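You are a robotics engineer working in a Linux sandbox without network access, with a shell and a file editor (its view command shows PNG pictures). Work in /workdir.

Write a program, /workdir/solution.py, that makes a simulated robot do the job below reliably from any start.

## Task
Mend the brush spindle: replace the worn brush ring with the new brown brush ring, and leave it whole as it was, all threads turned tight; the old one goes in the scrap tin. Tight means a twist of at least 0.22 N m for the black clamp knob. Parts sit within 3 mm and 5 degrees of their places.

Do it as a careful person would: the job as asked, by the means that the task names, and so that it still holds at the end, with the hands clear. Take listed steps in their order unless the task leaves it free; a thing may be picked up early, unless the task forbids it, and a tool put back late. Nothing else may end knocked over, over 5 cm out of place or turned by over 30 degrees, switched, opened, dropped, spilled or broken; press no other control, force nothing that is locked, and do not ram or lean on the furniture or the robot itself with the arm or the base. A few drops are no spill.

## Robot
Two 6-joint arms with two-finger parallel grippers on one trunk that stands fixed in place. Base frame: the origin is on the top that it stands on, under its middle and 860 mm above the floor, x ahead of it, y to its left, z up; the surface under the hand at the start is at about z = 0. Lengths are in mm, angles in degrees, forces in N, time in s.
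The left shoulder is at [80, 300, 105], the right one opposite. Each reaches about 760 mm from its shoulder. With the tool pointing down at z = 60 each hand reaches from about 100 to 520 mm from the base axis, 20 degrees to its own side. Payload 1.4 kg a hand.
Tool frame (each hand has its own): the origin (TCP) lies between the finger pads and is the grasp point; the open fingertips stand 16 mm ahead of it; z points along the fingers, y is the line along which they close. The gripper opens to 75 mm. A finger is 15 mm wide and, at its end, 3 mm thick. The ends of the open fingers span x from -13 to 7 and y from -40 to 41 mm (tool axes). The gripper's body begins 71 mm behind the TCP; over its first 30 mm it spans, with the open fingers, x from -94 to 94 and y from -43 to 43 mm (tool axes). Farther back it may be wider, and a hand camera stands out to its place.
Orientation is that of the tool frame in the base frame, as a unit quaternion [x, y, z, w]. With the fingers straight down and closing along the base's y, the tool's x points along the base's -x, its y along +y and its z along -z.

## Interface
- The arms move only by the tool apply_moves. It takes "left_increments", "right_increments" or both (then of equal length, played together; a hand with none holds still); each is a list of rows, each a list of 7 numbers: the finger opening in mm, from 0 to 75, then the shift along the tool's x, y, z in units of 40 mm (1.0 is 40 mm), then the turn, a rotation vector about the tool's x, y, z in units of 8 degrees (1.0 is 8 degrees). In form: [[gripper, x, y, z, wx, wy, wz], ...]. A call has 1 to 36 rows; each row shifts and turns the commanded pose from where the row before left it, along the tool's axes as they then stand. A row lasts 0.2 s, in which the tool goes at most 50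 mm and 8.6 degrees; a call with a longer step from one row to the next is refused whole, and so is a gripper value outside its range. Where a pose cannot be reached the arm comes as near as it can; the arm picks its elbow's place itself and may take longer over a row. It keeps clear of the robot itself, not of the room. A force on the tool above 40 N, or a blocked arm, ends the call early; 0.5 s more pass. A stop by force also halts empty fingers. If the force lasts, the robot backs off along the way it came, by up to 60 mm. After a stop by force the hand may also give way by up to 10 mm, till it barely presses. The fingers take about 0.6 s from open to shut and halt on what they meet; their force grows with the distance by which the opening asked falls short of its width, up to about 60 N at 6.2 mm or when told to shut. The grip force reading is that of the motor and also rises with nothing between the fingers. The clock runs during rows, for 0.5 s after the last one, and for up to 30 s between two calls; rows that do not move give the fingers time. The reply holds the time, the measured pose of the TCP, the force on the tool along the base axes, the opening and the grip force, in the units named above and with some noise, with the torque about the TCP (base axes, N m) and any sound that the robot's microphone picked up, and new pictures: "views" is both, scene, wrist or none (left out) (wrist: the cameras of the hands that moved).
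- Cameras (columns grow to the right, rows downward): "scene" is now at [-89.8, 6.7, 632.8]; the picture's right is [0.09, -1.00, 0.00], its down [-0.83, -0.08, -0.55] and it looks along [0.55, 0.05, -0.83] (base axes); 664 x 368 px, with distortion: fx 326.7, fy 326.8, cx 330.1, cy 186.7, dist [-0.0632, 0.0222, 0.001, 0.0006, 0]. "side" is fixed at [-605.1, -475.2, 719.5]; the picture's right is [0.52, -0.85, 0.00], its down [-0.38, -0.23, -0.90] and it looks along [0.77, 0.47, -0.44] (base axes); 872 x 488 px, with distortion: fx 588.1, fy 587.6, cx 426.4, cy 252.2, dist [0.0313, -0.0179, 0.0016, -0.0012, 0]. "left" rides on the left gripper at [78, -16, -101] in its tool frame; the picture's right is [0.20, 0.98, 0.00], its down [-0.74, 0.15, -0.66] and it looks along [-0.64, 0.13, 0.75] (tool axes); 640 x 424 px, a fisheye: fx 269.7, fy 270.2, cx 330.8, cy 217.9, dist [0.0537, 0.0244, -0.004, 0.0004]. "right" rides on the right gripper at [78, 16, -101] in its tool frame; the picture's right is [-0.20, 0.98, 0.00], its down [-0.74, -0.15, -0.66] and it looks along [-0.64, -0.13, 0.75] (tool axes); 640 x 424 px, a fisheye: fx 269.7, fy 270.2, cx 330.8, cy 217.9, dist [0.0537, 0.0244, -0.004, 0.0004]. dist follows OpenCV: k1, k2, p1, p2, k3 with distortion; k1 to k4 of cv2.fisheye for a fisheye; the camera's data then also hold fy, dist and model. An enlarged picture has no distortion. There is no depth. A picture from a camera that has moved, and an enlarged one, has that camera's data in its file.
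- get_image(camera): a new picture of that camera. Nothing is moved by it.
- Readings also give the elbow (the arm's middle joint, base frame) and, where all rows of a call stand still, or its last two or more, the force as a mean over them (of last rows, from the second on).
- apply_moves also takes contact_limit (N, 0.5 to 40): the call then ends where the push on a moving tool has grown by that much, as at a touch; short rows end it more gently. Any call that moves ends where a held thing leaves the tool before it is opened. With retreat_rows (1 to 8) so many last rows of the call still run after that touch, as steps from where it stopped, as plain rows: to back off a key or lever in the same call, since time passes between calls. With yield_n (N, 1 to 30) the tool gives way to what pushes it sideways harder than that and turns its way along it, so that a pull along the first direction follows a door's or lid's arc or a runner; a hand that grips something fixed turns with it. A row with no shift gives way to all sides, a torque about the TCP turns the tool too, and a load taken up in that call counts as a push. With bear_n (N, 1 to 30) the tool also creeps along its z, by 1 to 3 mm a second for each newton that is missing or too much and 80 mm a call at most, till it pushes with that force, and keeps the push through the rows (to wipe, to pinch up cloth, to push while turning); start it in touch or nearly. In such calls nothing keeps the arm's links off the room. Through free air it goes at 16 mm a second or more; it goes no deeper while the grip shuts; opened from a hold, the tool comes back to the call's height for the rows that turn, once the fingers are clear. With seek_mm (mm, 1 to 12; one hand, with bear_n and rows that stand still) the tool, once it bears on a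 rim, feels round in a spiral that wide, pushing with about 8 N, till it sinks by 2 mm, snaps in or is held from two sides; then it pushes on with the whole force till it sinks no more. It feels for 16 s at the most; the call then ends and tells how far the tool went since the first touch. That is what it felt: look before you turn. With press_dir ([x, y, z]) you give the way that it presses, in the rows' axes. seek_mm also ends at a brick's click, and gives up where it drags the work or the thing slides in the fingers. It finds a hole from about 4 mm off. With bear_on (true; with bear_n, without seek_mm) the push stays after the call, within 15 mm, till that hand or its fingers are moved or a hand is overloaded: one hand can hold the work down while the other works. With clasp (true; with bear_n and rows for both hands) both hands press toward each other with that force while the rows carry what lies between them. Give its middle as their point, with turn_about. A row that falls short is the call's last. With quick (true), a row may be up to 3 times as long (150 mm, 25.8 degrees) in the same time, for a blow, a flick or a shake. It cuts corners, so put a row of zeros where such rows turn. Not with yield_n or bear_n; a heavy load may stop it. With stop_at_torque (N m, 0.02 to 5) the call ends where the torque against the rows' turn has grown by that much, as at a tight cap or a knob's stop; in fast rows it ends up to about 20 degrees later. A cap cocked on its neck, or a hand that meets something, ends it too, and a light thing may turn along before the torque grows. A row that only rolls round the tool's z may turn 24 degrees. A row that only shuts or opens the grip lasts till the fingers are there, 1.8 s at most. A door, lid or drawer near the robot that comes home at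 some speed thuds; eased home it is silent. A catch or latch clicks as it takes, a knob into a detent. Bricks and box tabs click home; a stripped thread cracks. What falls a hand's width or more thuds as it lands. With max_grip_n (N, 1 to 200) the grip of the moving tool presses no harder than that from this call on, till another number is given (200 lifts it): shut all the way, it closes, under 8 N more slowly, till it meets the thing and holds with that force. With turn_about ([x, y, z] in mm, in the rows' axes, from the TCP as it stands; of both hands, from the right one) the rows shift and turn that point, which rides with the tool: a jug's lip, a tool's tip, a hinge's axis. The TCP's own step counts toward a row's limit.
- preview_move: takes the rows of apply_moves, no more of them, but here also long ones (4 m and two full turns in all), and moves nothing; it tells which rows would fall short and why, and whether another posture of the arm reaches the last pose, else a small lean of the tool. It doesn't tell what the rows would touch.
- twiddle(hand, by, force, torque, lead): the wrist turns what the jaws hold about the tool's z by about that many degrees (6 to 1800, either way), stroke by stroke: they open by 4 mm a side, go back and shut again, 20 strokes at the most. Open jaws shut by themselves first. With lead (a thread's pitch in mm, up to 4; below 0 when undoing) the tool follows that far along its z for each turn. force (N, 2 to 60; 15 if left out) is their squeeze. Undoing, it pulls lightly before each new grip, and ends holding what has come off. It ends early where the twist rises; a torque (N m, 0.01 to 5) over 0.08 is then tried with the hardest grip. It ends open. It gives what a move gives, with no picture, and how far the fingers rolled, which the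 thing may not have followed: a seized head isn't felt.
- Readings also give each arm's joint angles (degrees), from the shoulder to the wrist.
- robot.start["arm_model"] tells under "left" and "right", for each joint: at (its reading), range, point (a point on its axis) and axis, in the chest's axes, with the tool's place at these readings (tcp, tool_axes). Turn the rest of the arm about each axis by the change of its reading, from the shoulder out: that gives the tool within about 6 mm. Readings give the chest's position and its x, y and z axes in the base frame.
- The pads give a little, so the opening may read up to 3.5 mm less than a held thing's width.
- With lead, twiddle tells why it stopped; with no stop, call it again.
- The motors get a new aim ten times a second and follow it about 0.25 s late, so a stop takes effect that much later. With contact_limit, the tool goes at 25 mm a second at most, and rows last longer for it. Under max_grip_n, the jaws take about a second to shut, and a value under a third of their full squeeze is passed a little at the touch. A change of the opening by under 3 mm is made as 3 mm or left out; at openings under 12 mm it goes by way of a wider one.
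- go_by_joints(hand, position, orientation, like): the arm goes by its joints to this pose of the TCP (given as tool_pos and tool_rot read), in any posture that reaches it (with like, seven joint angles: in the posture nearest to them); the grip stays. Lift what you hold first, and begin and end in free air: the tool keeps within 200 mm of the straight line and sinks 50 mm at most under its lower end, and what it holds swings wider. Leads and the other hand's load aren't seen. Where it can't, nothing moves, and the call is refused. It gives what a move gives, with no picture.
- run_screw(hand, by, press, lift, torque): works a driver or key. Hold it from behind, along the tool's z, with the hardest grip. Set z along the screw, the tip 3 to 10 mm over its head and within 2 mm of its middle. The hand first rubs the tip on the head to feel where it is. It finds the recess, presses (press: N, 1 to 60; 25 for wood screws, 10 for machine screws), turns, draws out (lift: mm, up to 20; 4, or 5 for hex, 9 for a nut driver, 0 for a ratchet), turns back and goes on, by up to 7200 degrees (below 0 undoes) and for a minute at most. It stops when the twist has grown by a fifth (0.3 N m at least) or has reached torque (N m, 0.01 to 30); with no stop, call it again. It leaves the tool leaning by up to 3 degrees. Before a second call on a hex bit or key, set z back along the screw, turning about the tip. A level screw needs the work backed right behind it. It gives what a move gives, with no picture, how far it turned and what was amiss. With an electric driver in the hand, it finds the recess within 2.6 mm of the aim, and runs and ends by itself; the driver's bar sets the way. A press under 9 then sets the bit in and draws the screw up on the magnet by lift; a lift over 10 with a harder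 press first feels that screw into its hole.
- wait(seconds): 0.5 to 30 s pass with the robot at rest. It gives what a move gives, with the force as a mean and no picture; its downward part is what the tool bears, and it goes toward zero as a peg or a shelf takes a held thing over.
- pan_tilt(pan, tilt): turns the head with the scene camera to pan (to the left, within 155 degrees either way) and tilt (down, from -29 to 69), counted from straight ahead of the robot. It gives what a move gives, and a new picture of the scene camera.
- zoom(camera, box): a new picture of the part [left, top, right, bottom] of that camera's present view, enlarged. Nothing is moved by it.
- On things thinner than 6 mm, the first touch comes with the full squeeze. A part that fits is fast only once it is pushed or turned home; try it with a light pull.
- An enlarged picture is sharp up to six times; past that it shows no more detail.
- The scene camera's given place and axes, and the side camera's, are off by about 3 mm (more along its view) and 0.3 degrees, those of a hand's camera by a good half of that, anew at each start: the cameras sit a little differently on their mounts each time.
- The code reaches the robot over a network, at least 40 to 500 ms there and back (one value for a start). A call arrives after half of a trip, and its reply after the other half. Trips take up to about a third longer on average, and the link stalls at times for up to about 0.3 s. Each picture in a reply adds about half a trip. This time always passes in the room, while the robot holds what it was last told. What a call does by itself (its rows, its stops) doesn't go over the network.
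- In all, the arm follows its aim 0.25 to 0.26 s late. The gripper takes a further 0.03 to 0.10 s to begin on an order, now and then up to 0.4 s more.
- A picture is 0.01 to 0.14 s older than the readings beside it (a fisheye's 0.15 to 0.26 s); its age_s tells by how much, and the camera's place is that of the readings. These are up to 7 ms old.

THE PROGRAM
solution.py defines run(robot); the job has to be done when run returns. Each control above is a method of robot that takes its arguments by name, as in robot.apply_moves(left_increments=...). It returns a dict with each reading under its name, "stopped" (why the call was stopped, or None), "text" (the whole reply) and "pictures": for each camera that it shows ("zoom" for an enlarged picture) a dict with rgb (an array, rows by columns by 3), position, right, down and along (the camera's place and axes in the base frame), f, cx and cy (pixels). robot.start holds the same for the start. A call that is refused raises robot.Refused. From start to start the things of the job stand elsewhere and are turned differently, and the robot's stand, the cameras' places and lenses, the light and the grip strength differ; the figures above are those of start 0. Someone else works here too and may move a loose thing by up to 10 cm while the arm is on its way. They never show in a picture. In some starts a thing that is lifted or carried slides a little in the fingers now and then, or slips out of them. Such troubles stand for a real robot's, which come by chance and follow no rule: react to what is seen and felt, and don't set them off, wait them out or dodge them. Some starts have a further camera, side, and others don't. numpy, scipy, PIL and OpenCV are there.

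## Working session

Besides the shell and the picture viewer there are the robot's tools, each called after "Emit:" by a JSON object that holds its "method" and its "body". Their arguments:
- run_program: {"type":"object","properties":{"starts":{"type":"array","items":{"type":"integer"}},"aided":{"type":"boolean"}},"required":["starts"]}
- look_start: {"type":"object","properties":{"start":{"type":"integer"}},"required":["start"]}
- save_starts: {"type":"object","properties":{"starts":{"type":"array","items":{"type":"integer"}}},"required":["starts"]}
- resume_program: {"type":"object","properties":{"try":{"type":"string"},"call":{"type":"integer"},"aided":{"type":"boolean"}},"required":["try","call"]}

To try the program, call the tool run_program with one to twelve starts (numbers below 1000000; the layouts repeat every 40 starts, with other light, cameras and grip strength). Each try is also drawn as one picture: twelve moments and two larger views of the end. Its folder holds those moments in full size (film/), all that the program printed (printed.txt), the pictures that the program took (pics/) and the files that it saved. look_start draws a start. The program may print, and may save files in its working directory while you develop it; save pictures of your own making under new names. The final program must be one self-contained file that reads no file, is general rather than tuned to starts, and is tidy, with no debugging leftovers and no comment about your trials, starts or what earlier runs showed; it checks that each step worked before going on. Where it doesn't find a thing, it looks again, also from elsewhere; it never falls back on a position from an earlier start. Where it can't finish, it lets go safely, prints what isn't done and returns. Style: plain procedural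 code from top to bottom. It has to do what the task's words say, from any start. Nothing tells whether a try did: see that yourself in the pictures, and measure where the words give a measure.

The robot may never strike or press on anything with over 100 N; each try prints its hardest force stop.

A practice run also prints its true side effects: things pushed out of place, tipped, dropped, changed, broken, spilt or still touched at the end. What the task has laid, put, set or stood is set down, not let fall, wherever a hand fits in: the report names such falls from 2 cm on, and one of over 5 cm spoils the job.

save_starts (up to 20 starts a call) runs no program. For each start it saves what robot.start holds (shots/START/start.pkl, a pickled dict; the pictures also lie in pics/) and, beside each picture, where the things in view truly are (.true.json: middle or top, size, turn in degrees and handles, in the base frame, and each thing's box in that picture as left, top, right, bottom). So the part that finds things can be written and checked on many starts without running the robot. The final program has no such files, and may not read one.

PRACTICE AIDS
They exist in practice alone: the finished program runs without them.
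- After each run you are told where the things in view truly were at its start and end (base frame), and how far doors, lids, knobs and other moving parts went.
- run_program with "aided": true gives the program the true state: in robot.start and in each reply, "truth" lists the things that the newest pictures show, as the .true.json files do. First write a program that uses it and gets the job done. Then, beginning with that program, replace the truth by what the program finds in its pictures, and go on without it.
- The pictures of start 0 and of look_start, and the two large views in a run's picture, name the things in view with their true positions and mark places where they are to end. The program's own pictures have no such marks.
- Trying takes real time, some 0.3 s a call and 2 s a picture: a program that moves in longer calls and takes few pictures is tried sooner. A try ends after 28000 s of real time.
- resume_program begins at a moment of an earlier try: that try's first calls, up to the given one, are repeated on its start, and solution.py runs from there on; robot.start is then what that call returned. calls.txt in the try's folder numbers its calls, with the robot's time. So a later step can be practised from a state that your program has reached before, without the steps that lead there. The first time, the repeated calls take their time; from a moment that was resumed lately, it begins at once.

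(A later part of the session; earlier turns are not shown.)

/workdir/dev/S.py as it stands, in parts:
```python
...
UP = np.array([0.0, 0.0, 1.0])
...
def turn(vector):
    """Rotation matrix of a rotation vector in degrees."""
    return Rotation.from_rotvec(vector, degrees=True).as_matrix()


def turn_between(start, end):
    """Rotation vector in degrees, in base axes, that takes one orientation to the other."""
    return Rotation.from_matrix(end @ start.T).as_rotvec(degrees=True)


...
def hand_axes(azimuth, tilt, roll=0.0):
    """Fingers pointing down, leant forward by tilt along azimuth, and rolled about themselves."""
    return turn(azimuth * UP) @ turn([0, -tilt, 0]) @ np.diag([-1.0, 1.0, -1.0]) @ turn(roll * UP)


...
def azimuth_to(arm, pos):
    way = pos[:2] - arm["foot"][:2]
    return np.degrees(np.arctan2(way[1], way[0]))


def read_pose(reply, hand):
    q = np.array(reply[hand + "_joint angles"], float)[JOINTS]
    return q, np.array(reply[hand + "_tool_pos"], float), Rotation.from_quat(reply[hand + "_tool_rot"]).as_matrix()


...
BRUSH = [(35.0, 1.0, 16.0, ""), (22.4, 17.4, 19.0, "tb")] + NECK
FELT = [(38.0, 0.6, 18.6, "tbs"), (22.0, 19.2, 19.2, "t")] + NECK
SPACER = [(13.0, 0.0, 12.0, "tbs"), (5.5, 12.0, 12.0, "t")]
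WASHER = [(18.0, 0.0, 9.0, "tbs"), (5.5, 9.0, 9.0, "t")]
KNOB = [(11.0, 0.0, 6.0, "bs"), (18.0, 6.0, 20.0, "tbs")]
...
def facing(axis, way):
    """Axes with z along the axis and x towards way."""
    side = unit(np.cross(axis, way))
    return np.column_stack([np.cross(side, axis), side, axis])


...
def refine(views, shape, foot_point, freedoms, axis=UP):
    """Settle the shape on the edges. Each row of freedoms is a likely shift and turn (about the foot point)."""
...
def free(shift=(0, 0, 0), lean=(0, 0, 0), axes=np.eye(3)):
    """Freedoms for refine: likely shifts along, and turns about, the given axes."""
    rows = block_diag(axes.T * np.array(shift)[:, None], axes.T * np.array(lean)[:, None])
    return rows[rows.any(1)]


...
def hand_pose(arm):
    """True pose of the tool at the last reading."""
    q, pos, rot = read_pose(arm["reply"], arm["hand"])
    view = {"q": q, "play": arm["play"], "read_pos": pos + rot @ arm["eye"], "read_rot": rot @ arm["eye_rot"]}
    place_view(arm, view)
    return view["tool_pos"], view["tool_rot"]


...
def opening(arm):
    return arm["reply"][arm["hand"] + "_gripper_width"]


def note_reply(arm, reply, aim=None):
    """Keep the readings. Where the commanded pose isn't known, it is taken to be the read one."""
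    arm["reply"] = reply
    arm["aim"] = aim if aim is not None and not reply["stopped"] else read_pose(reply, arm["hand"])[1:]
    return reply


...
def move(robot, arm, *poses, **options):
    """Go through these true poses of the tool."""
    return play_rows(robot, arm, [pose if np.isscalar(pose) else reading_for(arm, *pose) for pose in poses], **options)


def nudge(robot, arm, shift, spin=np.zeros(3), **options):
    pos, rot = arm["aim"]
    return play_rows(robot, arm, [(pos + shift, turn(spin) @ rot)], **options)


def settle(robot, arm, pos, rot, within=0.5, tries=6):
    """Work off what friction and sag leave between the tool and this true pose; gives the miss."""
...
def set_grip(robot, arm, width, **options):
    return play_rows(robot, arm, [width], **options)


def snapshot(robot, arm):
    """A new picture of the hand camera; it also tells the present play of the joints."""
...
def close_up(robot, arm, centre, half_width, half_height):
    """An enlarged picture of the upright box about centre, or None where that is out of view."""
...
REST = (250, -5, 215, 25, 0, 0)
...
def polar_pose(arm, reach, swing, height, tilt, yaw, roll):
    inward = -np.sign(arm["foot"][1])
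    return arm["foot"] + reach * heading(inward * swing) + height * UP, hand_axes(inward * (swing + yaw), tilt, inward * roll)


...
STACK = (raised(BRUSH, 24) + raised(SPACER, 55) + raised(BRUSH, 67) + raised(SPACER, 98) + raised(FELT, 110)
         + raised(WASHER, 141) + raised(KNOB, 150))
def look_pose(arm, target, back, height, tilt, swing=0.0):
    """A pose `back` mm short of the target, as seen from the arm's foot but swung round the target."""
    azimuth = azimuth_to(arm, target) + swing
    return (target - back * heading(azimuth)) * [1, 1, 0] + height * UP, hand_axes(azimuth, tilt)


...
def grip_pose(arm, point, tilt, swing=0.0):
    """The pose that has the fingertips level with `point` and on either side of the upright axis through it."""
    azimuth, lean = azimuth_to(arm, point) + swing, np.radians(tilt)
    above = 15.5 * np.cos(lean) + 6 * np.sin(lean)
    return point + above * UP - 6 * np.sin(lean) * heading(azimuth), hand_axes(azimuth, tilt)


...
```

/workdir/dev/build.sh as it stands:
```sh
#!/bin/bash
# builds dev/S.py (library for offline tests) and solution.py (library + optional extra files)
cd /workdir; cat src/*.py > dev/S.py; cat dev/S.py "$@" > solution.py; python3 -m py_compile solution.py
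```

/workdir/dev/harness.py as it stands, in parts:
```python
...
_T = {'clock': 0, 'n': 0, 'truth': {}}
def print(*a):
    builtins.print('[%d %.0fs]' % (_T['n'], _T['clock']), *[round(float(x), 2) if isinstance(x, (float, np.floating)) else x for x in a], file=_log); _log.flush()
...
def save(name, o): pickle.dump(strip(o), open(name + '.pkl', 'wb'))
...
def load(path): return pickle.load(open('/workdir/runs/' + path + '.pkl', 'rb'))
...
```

View /workdir/start0/pics/000_scene.png

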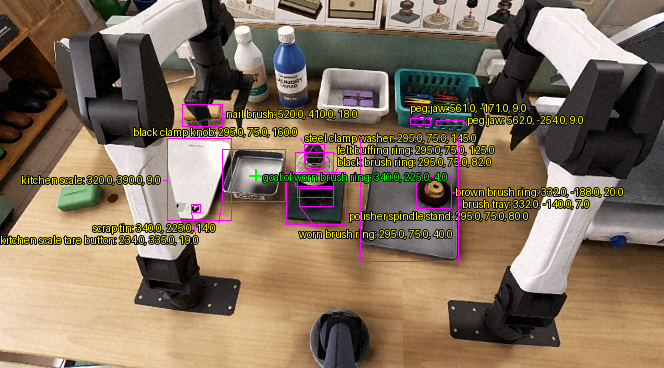

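```bash
cd /workdir && ls -la --time-style=full-iso runs/005_start0 runs/005_start5 | head -40; cat runs/009_start11/trace.txt | cut -c1-420 | tail -22
```

```text
runs/005_start0:
total 93796
drwxr-xr-x  4 agent agent     4096 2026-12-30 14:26:01.117044564 +0000 .
drwxr-xr-x 10 agent agent     4096 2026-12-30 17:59:52.341585764 +0000 ..
-rw-r--r--  1 agent agent    20278 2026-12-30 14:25:57.119331802 +0000 ba_left.pkl
-rw-r--r--  1 agent agent    13414 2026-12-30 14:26:01.123492876 +0000 ba_right.pkl
-rw-r--r--  1 agent agent     3781 1970-01-01 00:00:00.000000000 +0000 calls.txt
drwxr-xr-x  2 agent agent     4096 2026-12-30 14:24:15.913040127 +0000 film
-rw-r--r--  1 agent agent  1680882 1970-01-01 00:00:00.000000000 +0000 film.png
-rw-r--r--  1 agent agent 94279768 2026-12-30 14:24:04.105039629 +0000 log.pkl
-rw-r--r--  1 agent agent     9332 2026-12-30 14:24:04.061145996 +0000 log.txt
drwxr-xr-x  2 agent agent    12288 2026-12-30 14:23:59.970085510 +0000 pics
-rw-r--r--  1 agent agent        0 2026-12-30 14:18:25.537349295 +0000 printed.txt
-rw-r--r--  1 agent agent     3841 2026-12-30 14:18:25.269977934 +0000 solution.py

runs/005_start5:
total 93820
drwxr-xr-x  4 agent agent     4096 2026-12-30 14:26:09.249044907 +0000 .
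drwxr-xr-x 10 agent agent     4096 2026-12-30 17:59:52.341585764 +0000 ..
-rw-r--r--  1 agent agent    18958 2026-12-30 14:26:05.230486703 +0000 ba_left.pkl
-rw-r--r--  1 agent agent    14062 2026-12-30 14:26:09.249044907 +0000 ba_right.pkl
-rw-r--r--  1 agent agent     3741 1970-01-01 00:00:00.000000000 +0000 calls.txt
drwxr-xr-x  2 agent agent     4096 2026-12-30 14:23:23.913037934 +0000 film
-rw-r--r--  1 agent agent  1711589 1970-01-01 00:00:00.000000000 +0000 film.png
-rw-r--r--  1 agent agent 94274548 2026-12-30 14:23:12.021037432 +0000 log.pkl
-rw-r--r--  1 agent agent     9306 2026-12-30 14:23:11.846436259 +0000 log.txt
drwxr-xr-x  2 agent agent    12288 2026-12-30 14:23:07.826080624 +0000 pics
-rw-r--r--  1 agent agent        0 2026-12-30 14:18:27.565438566 +0000 printed.txt
-rw-r--r--  1 agent agent     3841 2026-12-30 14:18:27.292870711 +0000 solution.py
14 apply_moves left {'left_increments': 32} t 146.9 wall 35.8 [287.9, 55.7, 182.1] F [1.2, -0.8, 2.4] M [0.28, 0.0, -0.01] w 34.3 53.0 q [45.5, 8.0, 0.0, 82.3, 76.1, 99.1, 53.8] []
15 apply_moves left {'left_increments': 32} t 154.9 wall 38.9 [287.8, 54.9, 182.4] F [-1.2, 1.4, 0.1] M [-0.38, -0.23, -0.04] w 34.0 53.1 q [45.6, 8.4, 0.0, 81.7, 76.6, 99.1, 54.1] []
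16 apply_moves left {'left_increments': 32} t 162.6 wall 33.4 [288.3, 55.2, 183.0] F [-0.7, 1.9, 1.1] M [-0.11, -0.02, -0.05] w 33.7 52.4 q [45.5, 8.2, 0.0, 81.8, 76.4, 99.3, 53.8] []
17 apply_moves left {'left_increments': 32} t 170.6 wall 34.4 [288.3, 54.8, 182.6] F [-1.4, 3.4, -0.4] M [-0.53, -0.04, -0.07] w 33.3 53.1 q [45.4, 8.4, 0.0, 81.7, 76.5, 98.8, 54.1] []
18 apply_moves left {'left_increments': 32} t 178.6 wall 33.5 [288.8, 55.0, 183.2] F [-0.1, 2.2, -0.7] M [-0.13, 0.1, -0.07] w 33.7 52.7 q [45.4, 8.6, 0.0, 81.3, 76.8, 99.1, 54.2] []
19 apply_moves left {'left_increments': 32} t 186.5 wall 31.2 [288.5, 54.5, 184.8] F [0.8, 1.7, 0.6] M [-0.08, 0.03, -0.03] w 34.0 53.3 q [45.6, 8.5, 0.0, 81.1, 76.9, 99.3, 54.2] []
20 apply_moves left {'left_increments': 32} t 194.4 wall 33.9 [288.5, 54.8, 184.3] F [0.2, 1.1, 0.3] M [-0.04, 0.14, -0.05] w 34.3 53.2 q [45.4, 8.5, 0.0, 81.3, 76.8, 99.0, 54.1] []
21 apply_moves left {'left_increments': 32} t 202.5 wall 34.9 [289.4, 54.7, 185.3] F [0.6, -0.5, 1.3] M [-0.07, -0.03, -0.09] w 34.7 53.2 q [45.5, 8.6, 0.0, 80.9, 77.1, 99.3, 54.3] []
22 apply_moves left {'left_increments': 32} t 210.5 wall 36.0 [289.6, 54.7, 185.3] F [-0.2, 1.8, 0.8] M [-0.23, 0.05, -0.04] w 34.7 52.8 q [45.5, 8.5, 0.0, 80.9, 76.9, 99.3, 54.0] []
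23 apply_moves left {'left_increments': 32} t 218.4 wall 31.8 [290.3, 54.8, 186.1] F [0.5, 2.3, 2.3] M [-0.07, 0.09, -0.07] w 34.7 52.8 q [45.7, 8.4, 0.0, 80.9, 76.9, 99.8, 54.3] []
24 apply_moves left {'left_increments': 32} t 226.3 wall 35.3 [289.9, 54.5, 186.0] F [-1.1, 3.3, 0.6] M [-0.46, -0.27, -0.05] w 34.3 52.6 q [45.6, 8.9, 0.0, 80.2, 77.5, 99.6, 54.4] []
25 apply_moves left {'left_increments': 32} t 234.3 wall 38.8 [290.1, 54.3, 187.2] F [-0.3, 1.1, -0.2] M [-0.07, -0.06, -0.09] w 33.7 52.9 q [45.7, 8.6, 0.0, 80.4, 77.3, 99.8, 54.4] []
26 apply_moves left {'left_increments': 32} t 242.2 wall 37.7 [290.2, 54.4, 187.5] F [-0.2, 1.7, -0.1] M [-0.08, -0.04, -0.05] w 33.3 52.5 q [45.6, 8.8, 0.0, 80.0, 77.6, 99.6, 54.3] []
27 apply_moves left {'left_increments': 32} t 250.4 wall 40.2 [290.4, 54.4, 187.3] F [1.0, 1.3, 1.1] M [0.03, -0.05, -0.08] w 33.7 52.6 q [45.7, 8.7, 0.0, 80.2, 77.4, 99.8, 54.3] []
28 apply_moves left {'left_increments': 1} t 251.3 wall 8.8 [290.6, 53.7, 187.6] F [-2.4, 3.7, -6.9] M [-0.56, -0.29, 0.02] w 33.7 54.1 q [45.7, 9.7, 0.0, 78.9, 78.6, 99.8, 54.5] []
30 apply_moves left {'left_increments': 1} t 252.4 wall 9.1 [290.3, 54.7, 187.4] F [2.6, 0.6, 2.0] M [-0.1, 0.11, 0.0] w 33.7 52.4 q [45.5, 9.3, 0.0, 79.4, 78.3, 99.7, 54.6] []
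31 apply_moves left {'left_increments': 32} t 260.6 wall 37.2 [292.0, 55.2, 187.8] F [2.1, 2.3, 1.4] M [-0.26, 0.09, -0.11] w 33.7 53.2 q [45.6, 9.0, 0.0, 79.8, 77.6, 100.2, 54.2] []
32 apply_moves left {'left_increments': 1} t 261.5 wall 7.9 [292.0, 54.8, 187.8] F [1.0, 2.5, -4.1] M [-0.4, -0.11, 0.02] w 33.7 53.3 q [45.6, 9.3, 0.0, 79.3, 78.1, 100.1, 54.3] []
34 apply_moves left {'left_increments': 1} t 262.6 wall 6.6 [291.9, 55.0, 187.8] F [2.0, 1.5, 1.8] M [-0.18, 0.1, -0.01] w 33.7 52.6 q [45.6, 9.0, 0.0, 79.7, 77.7, 100.2, 54.4] []
35 apply_moves left {'left_increments': 32} t 270.5 wall 34.2 [290.3, 54.3, 188.3] F [0.6, 1.9, 0.1] M [0.01, 0.0, -0.02] w 34.3 52.8 q [45.8, 9.1, 0.0, 79.6, 77.9, 100.0, 54.3] []
36 apply_moves left {'left_increments': 1} t 271.4 wall 5.3 [287.9, 52.2, 192.9] F [-1.7, 1.6, -1.3] M [0.01, -0.04, -0.03] w 34.3 53.0 q [46.1, 9.3, 0.0, 78.2, 79.1, 99.7, 54.8] []
38 apply_moves left {'left_increments': 6} t 273.5 wall 3.5 [287.5, 50.9, 208.0] F [-0.4, 2.5, -1.5] M [0.01, 0.04, -0.02] w 34.3 52.9 q [46.1, 10.5, 0.0, 73.1, 82.9, 99.3, 54.8] []
```

View /workdir/runs/009_start11/b.png

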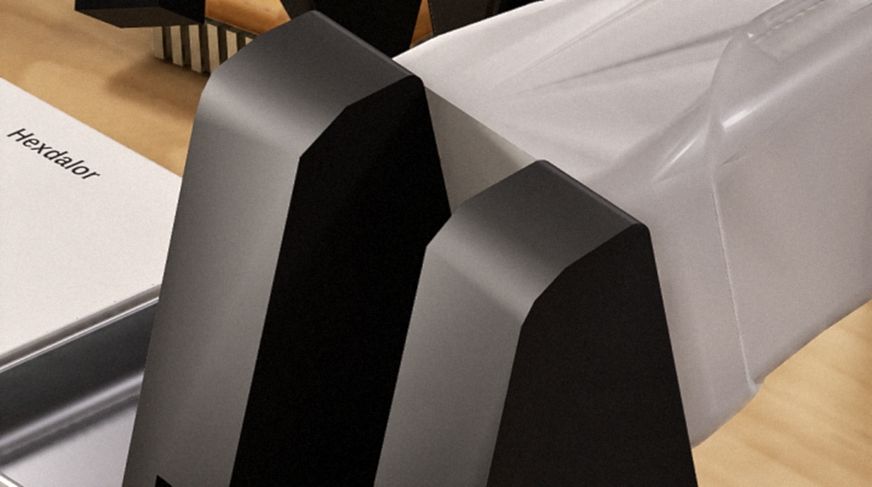

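```bash
cd /workdir && python3 - <<'E'
import json,glob
t=json.load(open(glob.glob('shots/11/pics/*scene*.true.json')[0]))
for x in (t if isinstance(t,list) else t['things']): print({k:v for k,v in x.items() if k!='box'})
E
cat dev/fing.py; ls view runs/009_start11/film runs/004_start0/pics runs/003_start0/pics | head -120
```

```text
{'name': 'polisher spindle stand', 'centre': [295.0, 75.0, 80.0], 'size': [120.0, 120.0, 159.0], 'yaw': -90.0, 'tilt': 0, 'foot_top_z': [0.0, 159.0]}
{'name': 'brown brush ring', 'centre': [285.0, -182.0, 20.0], 'size': [75.0, 71.0, 31.0], 'yaw': -87.0, 'tilt': 0, 'foot_top_z': [4.0, 35.0]}
{'name': 'black brush ring', 'centre': [295.0, 75.0, 82.0], 'size': [75.0, 71.0, 31.0], 'yaw': -90.0, 'tilt': 0, 'foot_top_z': [67.0, 98.0]}
{'name': 'felt buffing ring', 'centre': [295.0, 75.0, 125.0], 'size': [75.0, 71.0, 31.0], 'yaw': -90.0, 'tilt': 0, 'foot_top_z': [110.0, 141.0]}
{'name': 'steel clamp washer', 'centre': [295.0, 75.0, 145.0], 'size': [36.0, 34.0, 9.0], 'yaw': -90.0, 'tilt': 0, 'foot_top_z': [141.0, 150.0]}
{'name': 'black clamp knob', 'centre': [295.0, 75.0, 160.0], 'size': [36.0, 34.0, 20.0], 'yaw': -90.0, 'tilt': 0, 'foot_top_z': [150.0, 170.0]}
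{'name': 'worn brush ring', 'centre': [295.0, 75.0, 40.0], 'size': [75.0, 71.0, 31.0], 'yaw': -90.0, 'tilt': 0, 'foot_top_z': [24.0, 55.0]}
{'name': 'scrap', 'top': [340.0, 225.0, 4.0], 'size': [119.0, 119.0], 'yaw': -90.0}
{'name': 'scrap tin', 'centre': [340.0, 225.0, 14.0], 'size': [125.0, 125.0, 28.0], 'yaw': -90.0, 'tilt': 0, 'foot_top_z': [0.0, 28.0]}
{'name': 'kitchen scale', 'centre': [320.0, 390.0, 9.0], 'size': [170.0, 220.0, 18.0], 'yaw': -90.0, 'tilt': 0, 'foot_top_z': [0.0, 18.0]}
{'name': 'nail brush', 'centre': [520.0, 410.0, 18.0], 'size': [100.0, 48.0, 36.0], 'yaw': 100.0, 'tilt': 0, 'foot_top_z': [0.0, 36.0]}
{'name': 'kitchen scale tare button', 'centre': [234.0, 335.0, 19.0], 'handles': [[234.0, 335.0, 21.0]], 'moves': 'slides', 'axis': [0.0, 0.0, -1.0], 'now': -0.0, 'shut_open': [0.0, 2.0]}
{'name': 'peg jaw', 'centre': [562.0, -254.0, 9.0], 'handles': [[557.0, -223.0, 9.0]], 'moves': 'turns', 'axis': [0.0, 0.0, -1.0], 'pivot': [566.0, -254.0, 9.0], 'now': -0.0, 'shut_open': [0.0, 17.0]}
{'name': 'sprung peg', 'centre': [571.0, -251.0, 9.0], 'size': [72.0, 9.0, 10.0], 'yaw': 93.0, 'tilt': 0, 'foot_top_z': [4.0, 14.0]}
{'name': 'peg jaw', 'centre': [584.0, -253.0, 9.0], 'handles': [[582.0, -223.0, 9.0]], 'moves': 'turns', 'axis': [0.0, 0.0, -1.0], 'pivot': [588.0, -254.0, 9.0], 'now': -0.0, 'shut_open': [0.0, 17.0]}
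{'name': 'sprung peg', 'centre': [593.0, -251.0, 9.0], 'size': [72.0, 9.0, 10.0], 'yaw': 87.0, 'tilt': 0, 'foot_top_z': [4.0, 14.0]}
import sys,time,pickle; sys.path[:0]=['dev','src']
from a_kin import *
from PIL import Image
D=pickle.load(open('dev/cal005.pkl','rb'))
rows=[]
for (run,h),(arm,zs) in D.items():
    ims=[]
    for sg in (-1,1):
        s=4
        a,b=np.meshgrid(np.arange(-45,45,1/s),np.arange(-80,25,1/s))
        acc=[]
        for v in arm['views']:
            P=np.stack([a,np.full_like(a,sg*37.5),b],-1)@v['tool_rot'].T+v['tool_pos']
            uv=project(v,P).astype(np.float32)
            acc.append(cv2.remap(v['rgb'],uv[...,0],uv[...,1],cv2.INTER_CUBIC))
        im=np.mean(acc,0); im=(255*(im/255.)**0.55).astype(np.uint8).copy()
        for z in range(-80,25,10):
            y=int((z+80)*s); cv2.line(im,(0,y),(8,y),(0,255,0),1); cv2.putText(im,str(z),(10,y+4),0,0.35,(0,255,0))
        for x in range(-40,45,10): cv2.line(im,(int((x+45)*s),im.shape[0]-8),(int((x+45)*s),im.shape[0]),(0,255,0),1)
        cv2.drawMarker(im,(45*s,80*s),(0,255,255),0,10); cv2.drawMarker(im,(45*s,96*s),(0,255,255),0,10)
        ims.append(im)
    rows.append(np.hstack(ims))
Image.fromarray(np.vstack([np.hstack(rows[:2]),np.hstack(rows[2:])])).save('view/a.png')
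runs/003_start0/pics:
000_left.json
000_left.png
000_right.json
000_right.png
000_scene.json
000_scene.png
000_side.json
000_side.png
001_zoom.json
001_zoom.png
002_zoom.json
002_zoom.png
003_zoom.json
003_zoom.png
004_zoom.json
004_zoom.png
005_zoom.json
005_zoom.png
006_scene.json
006_scene.png
007_zoom.json
007_zoom.png

runs/004_start0/pics:
000_left.json
000_left.png
000_right.json
000_right.png
000_scene.json
000_scene.png
000_side.json
000_side.png
004_right.json
004_right.png
006_right.json
006_right.png
006_scene.json
006_scene.png
057_right.json
057_right.png
060_left.json
060_left.png
061_zoom.json
061_zoom.png
062_zoom.json
062_zoom.png

runs/009_start11/film:
00_0s.png
01_16s.png
02_36s.png
03_54s.png
04_73s.png
05_90s.png
06_101s.png
07_123s.png
08_147s.png
09_186s.png
10_234s.png
11_274s.png

view:
a.png
sc0.png
sc16.png
sc24.png
sc32.png
sc8.png
```

View /workdir/runs/009_start11/film.png

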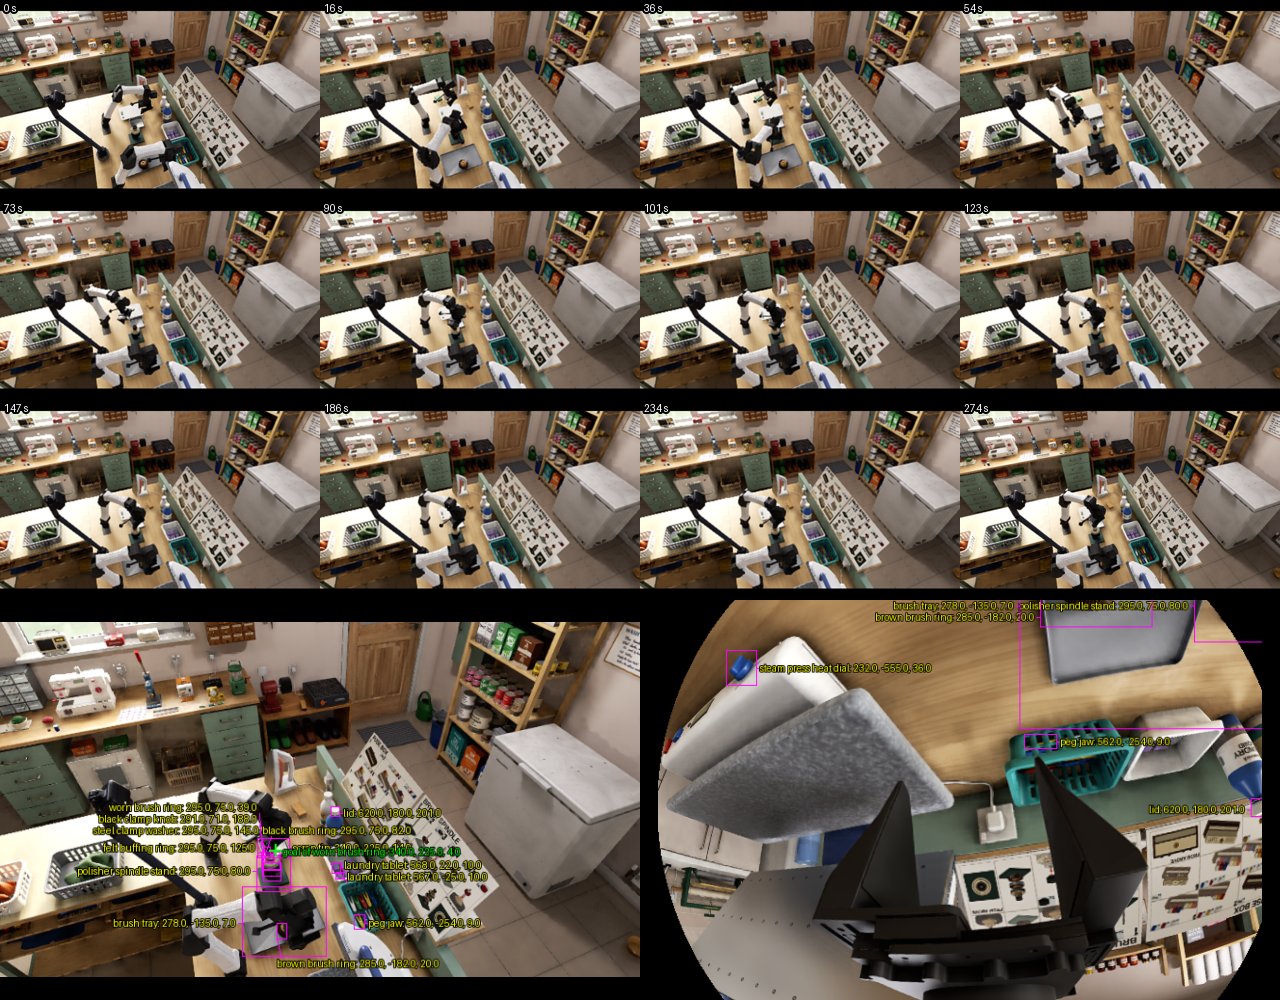

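```bash
cd /workdir
cat > dev/e3.py <<'E'
PARTS = dict(knob=(KNOB,4,12,34), washer=(WASHER,2,30,36), felt=(FELT,21,30,32), spacer=(SPACER,2,32,26), brush=(BRUSH,21,33,32))
REC=[]
def rec(robot,arm,tag,centre,hw,hh,**kw):
    w=snapshot(robot,arm); z=close_up(robot,arm,centre,hw,hh)
    tr=[(t['name'],t['centre'],t.get('yaw'),t.get('tilt')) for t in _T['last'].get('truth') or [] if 'centre' in t and any(k in t['name'] for k in('ring','clamp','stand','spacer'))]
    for k in ('marks','pixels','rays'): w.pop(k)
    REC.append(dict(tag=tag,hand=arm['hand'],whole=w,zoom=z,truth=tr,centre=centre,**kw)); save('rec',REC)
    print('  rec',tag,'lm',w['landmarks'],'play',w['play'],[t for t in tr if np.linalg.norm(np.array(t[1])-centre)<25])
    return z
def lag(arm): return read_pose(arm['reply'],arm['hand'])[1]-arm['aim'][0]
def st(arm,tag):
    r=arm['reply'];h=arm['hand']
    print(tag,'pos',hand_pose(arm)[0],'lag',lag(arm),'rot',turn_between(arm['aim'][1],read_pose(r,h)[2]),'F',r[h+'_contact_force'],'M',r[h+'_moment'],'w',opening(arm),r['stopped'])
def resync(robot,arm):
    pos,rot=arm['aim']
    r=robot.go_by_joints(hand=arm['hand'],position=pos.tolist(),orientation=Rotation.from_matrix(rot).as_quat().tolist(),like=arm['reply'][arm['hand']+'_joint angles'])
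    note_reply(arm,r,(pos,rot))
def hp(arm,kind,point,lift=0): return grip_pose(arm,point+(PARTS[kind][1]+lift)*UP,PARTS[kind][2])
def cp(arm,kind,held,point):
    rot=hand_axes(azimuth_to(arm,point),PARTS[kind][2]); rot=turn(np.degrees(np.cross(rot@held[1],UP)))@rot
    return point-rot@held[0],rot
def foot(arm,held):
    p,r=hand_pose(arm); return p+r@held[0], r@held[1]
def measure(robot,arm,kind,held,tag):
    p,a=foot(arm,held); shape=PARTS[kind][0]; R=max(s[0] for s in shape); H=max(s[2] for s in shape)
    z=rec(robot,arm,tag,p+H/2*UP,R+6,H/2+8,kind=kind,held=held)
    p,a=z['tool_pos']+z['tool_rot']@held[0],z['tool_rot']@held[1]
    ax=facing(UP,z['pos']-p)
    p2,a2,s=refine([z],shape,p,free((1.5,1,1.5),(1,2,0),ax),a)
    print('  held',kind,'d',(p2-p)@ax,'lean',np.degrees(np.cross(a,a2))@ax,'support',s,'foot',p2,'axis',a2*57.3)
    return z['tool_rot'].T@(p2-z['tool_pos']),z['tool_rot'].T@a2
def take(robot,arm,kind,seat,stack,grip):
    S=arm['stand']; P=S+seat*UP; shape=PARTS[kind][0]; H=max(s[2] for s in shape)
    move(robot,arm,PARTS[kind][3]+22,grip_pose(arm,S+178*UP,PARTS[kind][2]))
    rec(robot,arm,'over '+kind,S+(seat+170)/2*UP,45,(170-seat)/2+10,stack=stack)
    move(robot,arm,hp(arm,kind,P,22),step=12,contact_limit=15); st(arm,'pre')
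    z=rec(robot,arm,'pre '+kind,P+H/2*UP,42,30,stack=stack)
    S2,_,s=refine([z],stack,S,free((2,2,0))); print('  stand',S2,s)
    P=S2+seat*UP
    move(robot,arm,hp(arm,kind,P),step=6); m=settle(robot,arm,*hp(arm,kind,P)); st(arm,'at %s'%m)
    set_grip(robot,arm,0,max_grip_n=grip); st(arm,'gripped')
    p,r=hand_pose(arm); held=(r.T@(P-p),r.T@UP)
    held2=measure(robot,arm,kind,held,'on '+kind)
    for zz in list(range(seat+20,165,35))+[176]:
        move(robot,arm,cp(arm,kind,held,S2+zz*UP),step=6,still=0); st(arm,' lift %d'%zz)
    return measure(robot,arm,kind,held,'held '+kind)
def park(robot,arm,kind,held,spot):
    spot=np.array(spot,float); shape=PARTS[kind][0]; R=max(s[0] for s in shape); H=max(s[2] for s in shape)
    move(robot,arm,cp(arm,kind,held,spot+176*UP)); st(arm,'over spot')
    move(robot,arm,cp(arm,kind,held,spot+14*UP),step=20); st(arm,'low'); l0=lag(arm)
    held=measure(robot,arm,kind,held,'carried '+kind)
    move(robot,arm,cp(arm,kind,held,spot-4*UP),step=3); st(arm,'down'); p,a=foot(arm,held); print('  foot',p,a*57.3)
    nudge(robot,arm,max(0,lag(arm)[2]-l0[2]-1)*UP,still=0); st(arm,'eased')
    set_grip(robot,arm,PARTS[kind][3]+22); st(arm,'open')
    move(robot,arm,hp(arm,kind,p,25),step=12)
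    rec(robot,arm,'parked '+kind,p+H/2*UP,R+10,H/2+10,kind=kind,place=p)
    move(robot,arm,hp(arm,kind,p,90))
    rec(robot,arm,'parked high '+kind,p+H/2*UP,R+15,H/2+15,kind=kind,place=p)
    move(robot,arm,grip_pose(arm,spot+178*UP,PARTS[kind][2]))
    return p
def experiment(robot):
    arms = load('009_start11/arms')
    for a in arms.values(): a['reply']=robot.start
    L,R=arms['left'],arms['right']; S=L['stand']; places={}
    try:
        p,r=hand_pose(L); held=(r.T@(np.array([292,71,178.])-p),r.T@UP)
        move(robot,R,look_pose(R,S,170,215,50))
        rec(robot,R,'left hand',p+60*UP,110,90,other=(p,r))
        rec(robot,R,'spindle top',S+165*UP,25,30,other=(p,r))
        move(robot,R,polar_pose(R,*REST))
        held=measure(robot,L,'knob',held,'held knob')
        places['knob']=park(robot,L,'knob',held,(175,110,0))
        held=take(robot,L,'washer',141,STACK[:-2],30)
        places['washer']=park(robot,L,'washer',held,(170,25,0))
        move(robot,L,polar_pose(L,*REST))
        stack=STACK[:-4]
        for name,kind,seat,spot,grip in (('felt','felt',110,(360,-90,0),30),('upper','spacer',98,(365,-185,0),30),('black','brush',67,(200,-115,0),60),('lower','spacer',55,(280,-85,0),15)):
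            held=take(robot,R,kind,seat,stack,grip); stack=stack[:-len(PARTS[kind][0])]
            places[name]=park(robot,R,kind,held,spot)
        move(robot,R,polar_pose(R,*REST))
        move(robot,L,look_pose(L,np.array([340,225,0.]),20,190,25)); rec(robot,L,'tin',np.array([340,225,14.]),100,30)
        held=take(robot,L,'brush',24,stack,30)
        places['worn']=park(robot,L,'brush',held,(340,225,0))
        move(robot,L,look_pose(L,S,60,150,30)); rec(robot,L,'bare',S+80*UP,70,90); rec(robot,L,'bare top',S+150*UP,15,20)
        move(robot,L,polar_pose(L,*REST))
    finally:
        save('arms',arms); save('places',places)
E
dev/build.sh dev/harness.py dev/e3.py
```

```text
(no output)
```

Emit:
{"method": "resume_program", "body": {"try": "009_start11", "call": 115, "aided": true}}

```text
start 11: the program ran to its end; ended at 550 s after 236 calls; force stops 0; side effects: none; picture: runs/010_start11/film.png
truly, at the start (base frame, mm): polisher spindle stand middle [295.0, 75.0, 80.0], turned -90.0 degrees; brown brush ring middle [285.0, -182.0, 20.0], turned -87.0 degrees; black brush ring middle [295.0, 75.0, 82.0], turned -90.0 degrees; felt buffing ring middle [295.0, 75.0, 125.0], turned -90.0 degrees; steel clamp washer middle [295.0, 75.0, 145.0], turned -90.0 degrees; black clamp knob middle [295.0, 75.0, 160.0], turned -90.0 degrees; worn brush ring middle [295.0, 75.0, 40.0], turned -90.0 degrees; scrap top [340.0, 225.0, 4.0], turned -90.0 degrees; scrap tin middle [340.0, 225.0, 14.0], turned -90.0 degrees; kitchen scale middle [320.0, 390.0, 9.0], turned -90.0 degrees; nail brush middle [520.0, 410.0, 18.0], turned 100.0 degrees; kitchen scale tare button middle [234.0, 335.0, 19.0], slid to -0.0 (shut 0.0, open 2.0);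 peg jaw middle [562.0, -254.0, 9.0], turned to -0.0 degrees (shut 0.0, open 17.0); sprung peg middle [571.0, -251.0, 9.0], turned 93.0 degrees; peg jaw middle [584.0, -253.0, 9.0], turned to -0.0 degrees (shut 0.0, open 17.0); sprung peg middle [593.0, -251.0, 9.0], turned 87.0 degrees
truly, at the end (base frame, mm): polisher spindle stand middle [275.0, -35.0, 80.0], turned -70.0 degrees; brown brush ring middle [271.0, -265.0, 20.0], turned -95.0 degrees; red spacer middle [275.0, -34.0, 61.0], turned -71.0 degrees; black brush ring middle [197.0, -184.0, 20.0], turned -101.0 degrees; red spacer middle [353.0, -278.0, 10.0], turned -132.0 degrees; felt buffing ring middle [360.0, -184.0, 20.0], turned -116.0 degrees; steel clamp washer middle [169.0, 23.0, 5.0], turned -114.0 degrees; black clamp knob middle [175.0, 106.0, 10.0], turned -91.0 degrees; worn brush ring middle [275.0, -34.0, 40.0], turned -72.0 degrees; scrap top [340.0, 225.0, 4.0], turned -90.0 degrees; kitchen scale middle [320.0, 390.0, 9.0], turned -90.0 degrees; kitchen scale tare button middle [234.0, 335.0, 19.0], slid to -0.0 (shut 0.0, open 2.0); scrap tin middle [340.0, 225.0, 14.0], turned -90.0 degrees; brush tray middle [271.0, -227.0, 7.0], turned -93.0 degrees; nail brush middle [520.0, 410.0, 18.0], turned 100.0 degrees; steam press heat dial middle [232.0, -555.0, 36.0], turned to 0.0 degrees (shut 0.0, open 270.0)
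truly, parts that move: kitchen scale tare button slides from 0 (shut) to 2 (open) mm: -0 at the start, -0 to -0 on the way, -0 at the end; peg jaw turns from 0 (shut) to 17 (open) degrees: -0 at the start, -0 to -0 on the way, -0 at the end; peg jaw turns from 0 (shut) to 17 (open) degrees: -0 at the start, -0 to -0 on the way, -0 at the end; steam press heat dial turns from 0 (shut) to 270 (open) degrees: 0 at the start, 0 to 0 on the way, 0 at the end; peg jaw turns from 0 (shut) to 17 (open) degrees: -0 at the start, -0 to -0 on the way, -0 at the end; peg jaw turns from 0 (shut) to 17 (open) degrees: -0 at the start, -0 to -0 on the way, -0 at the end; peg jaw turns from 0 (shut) to 17 (open) degrees: -0 at the start, -0 to -0 on the way, -0 at the end
```

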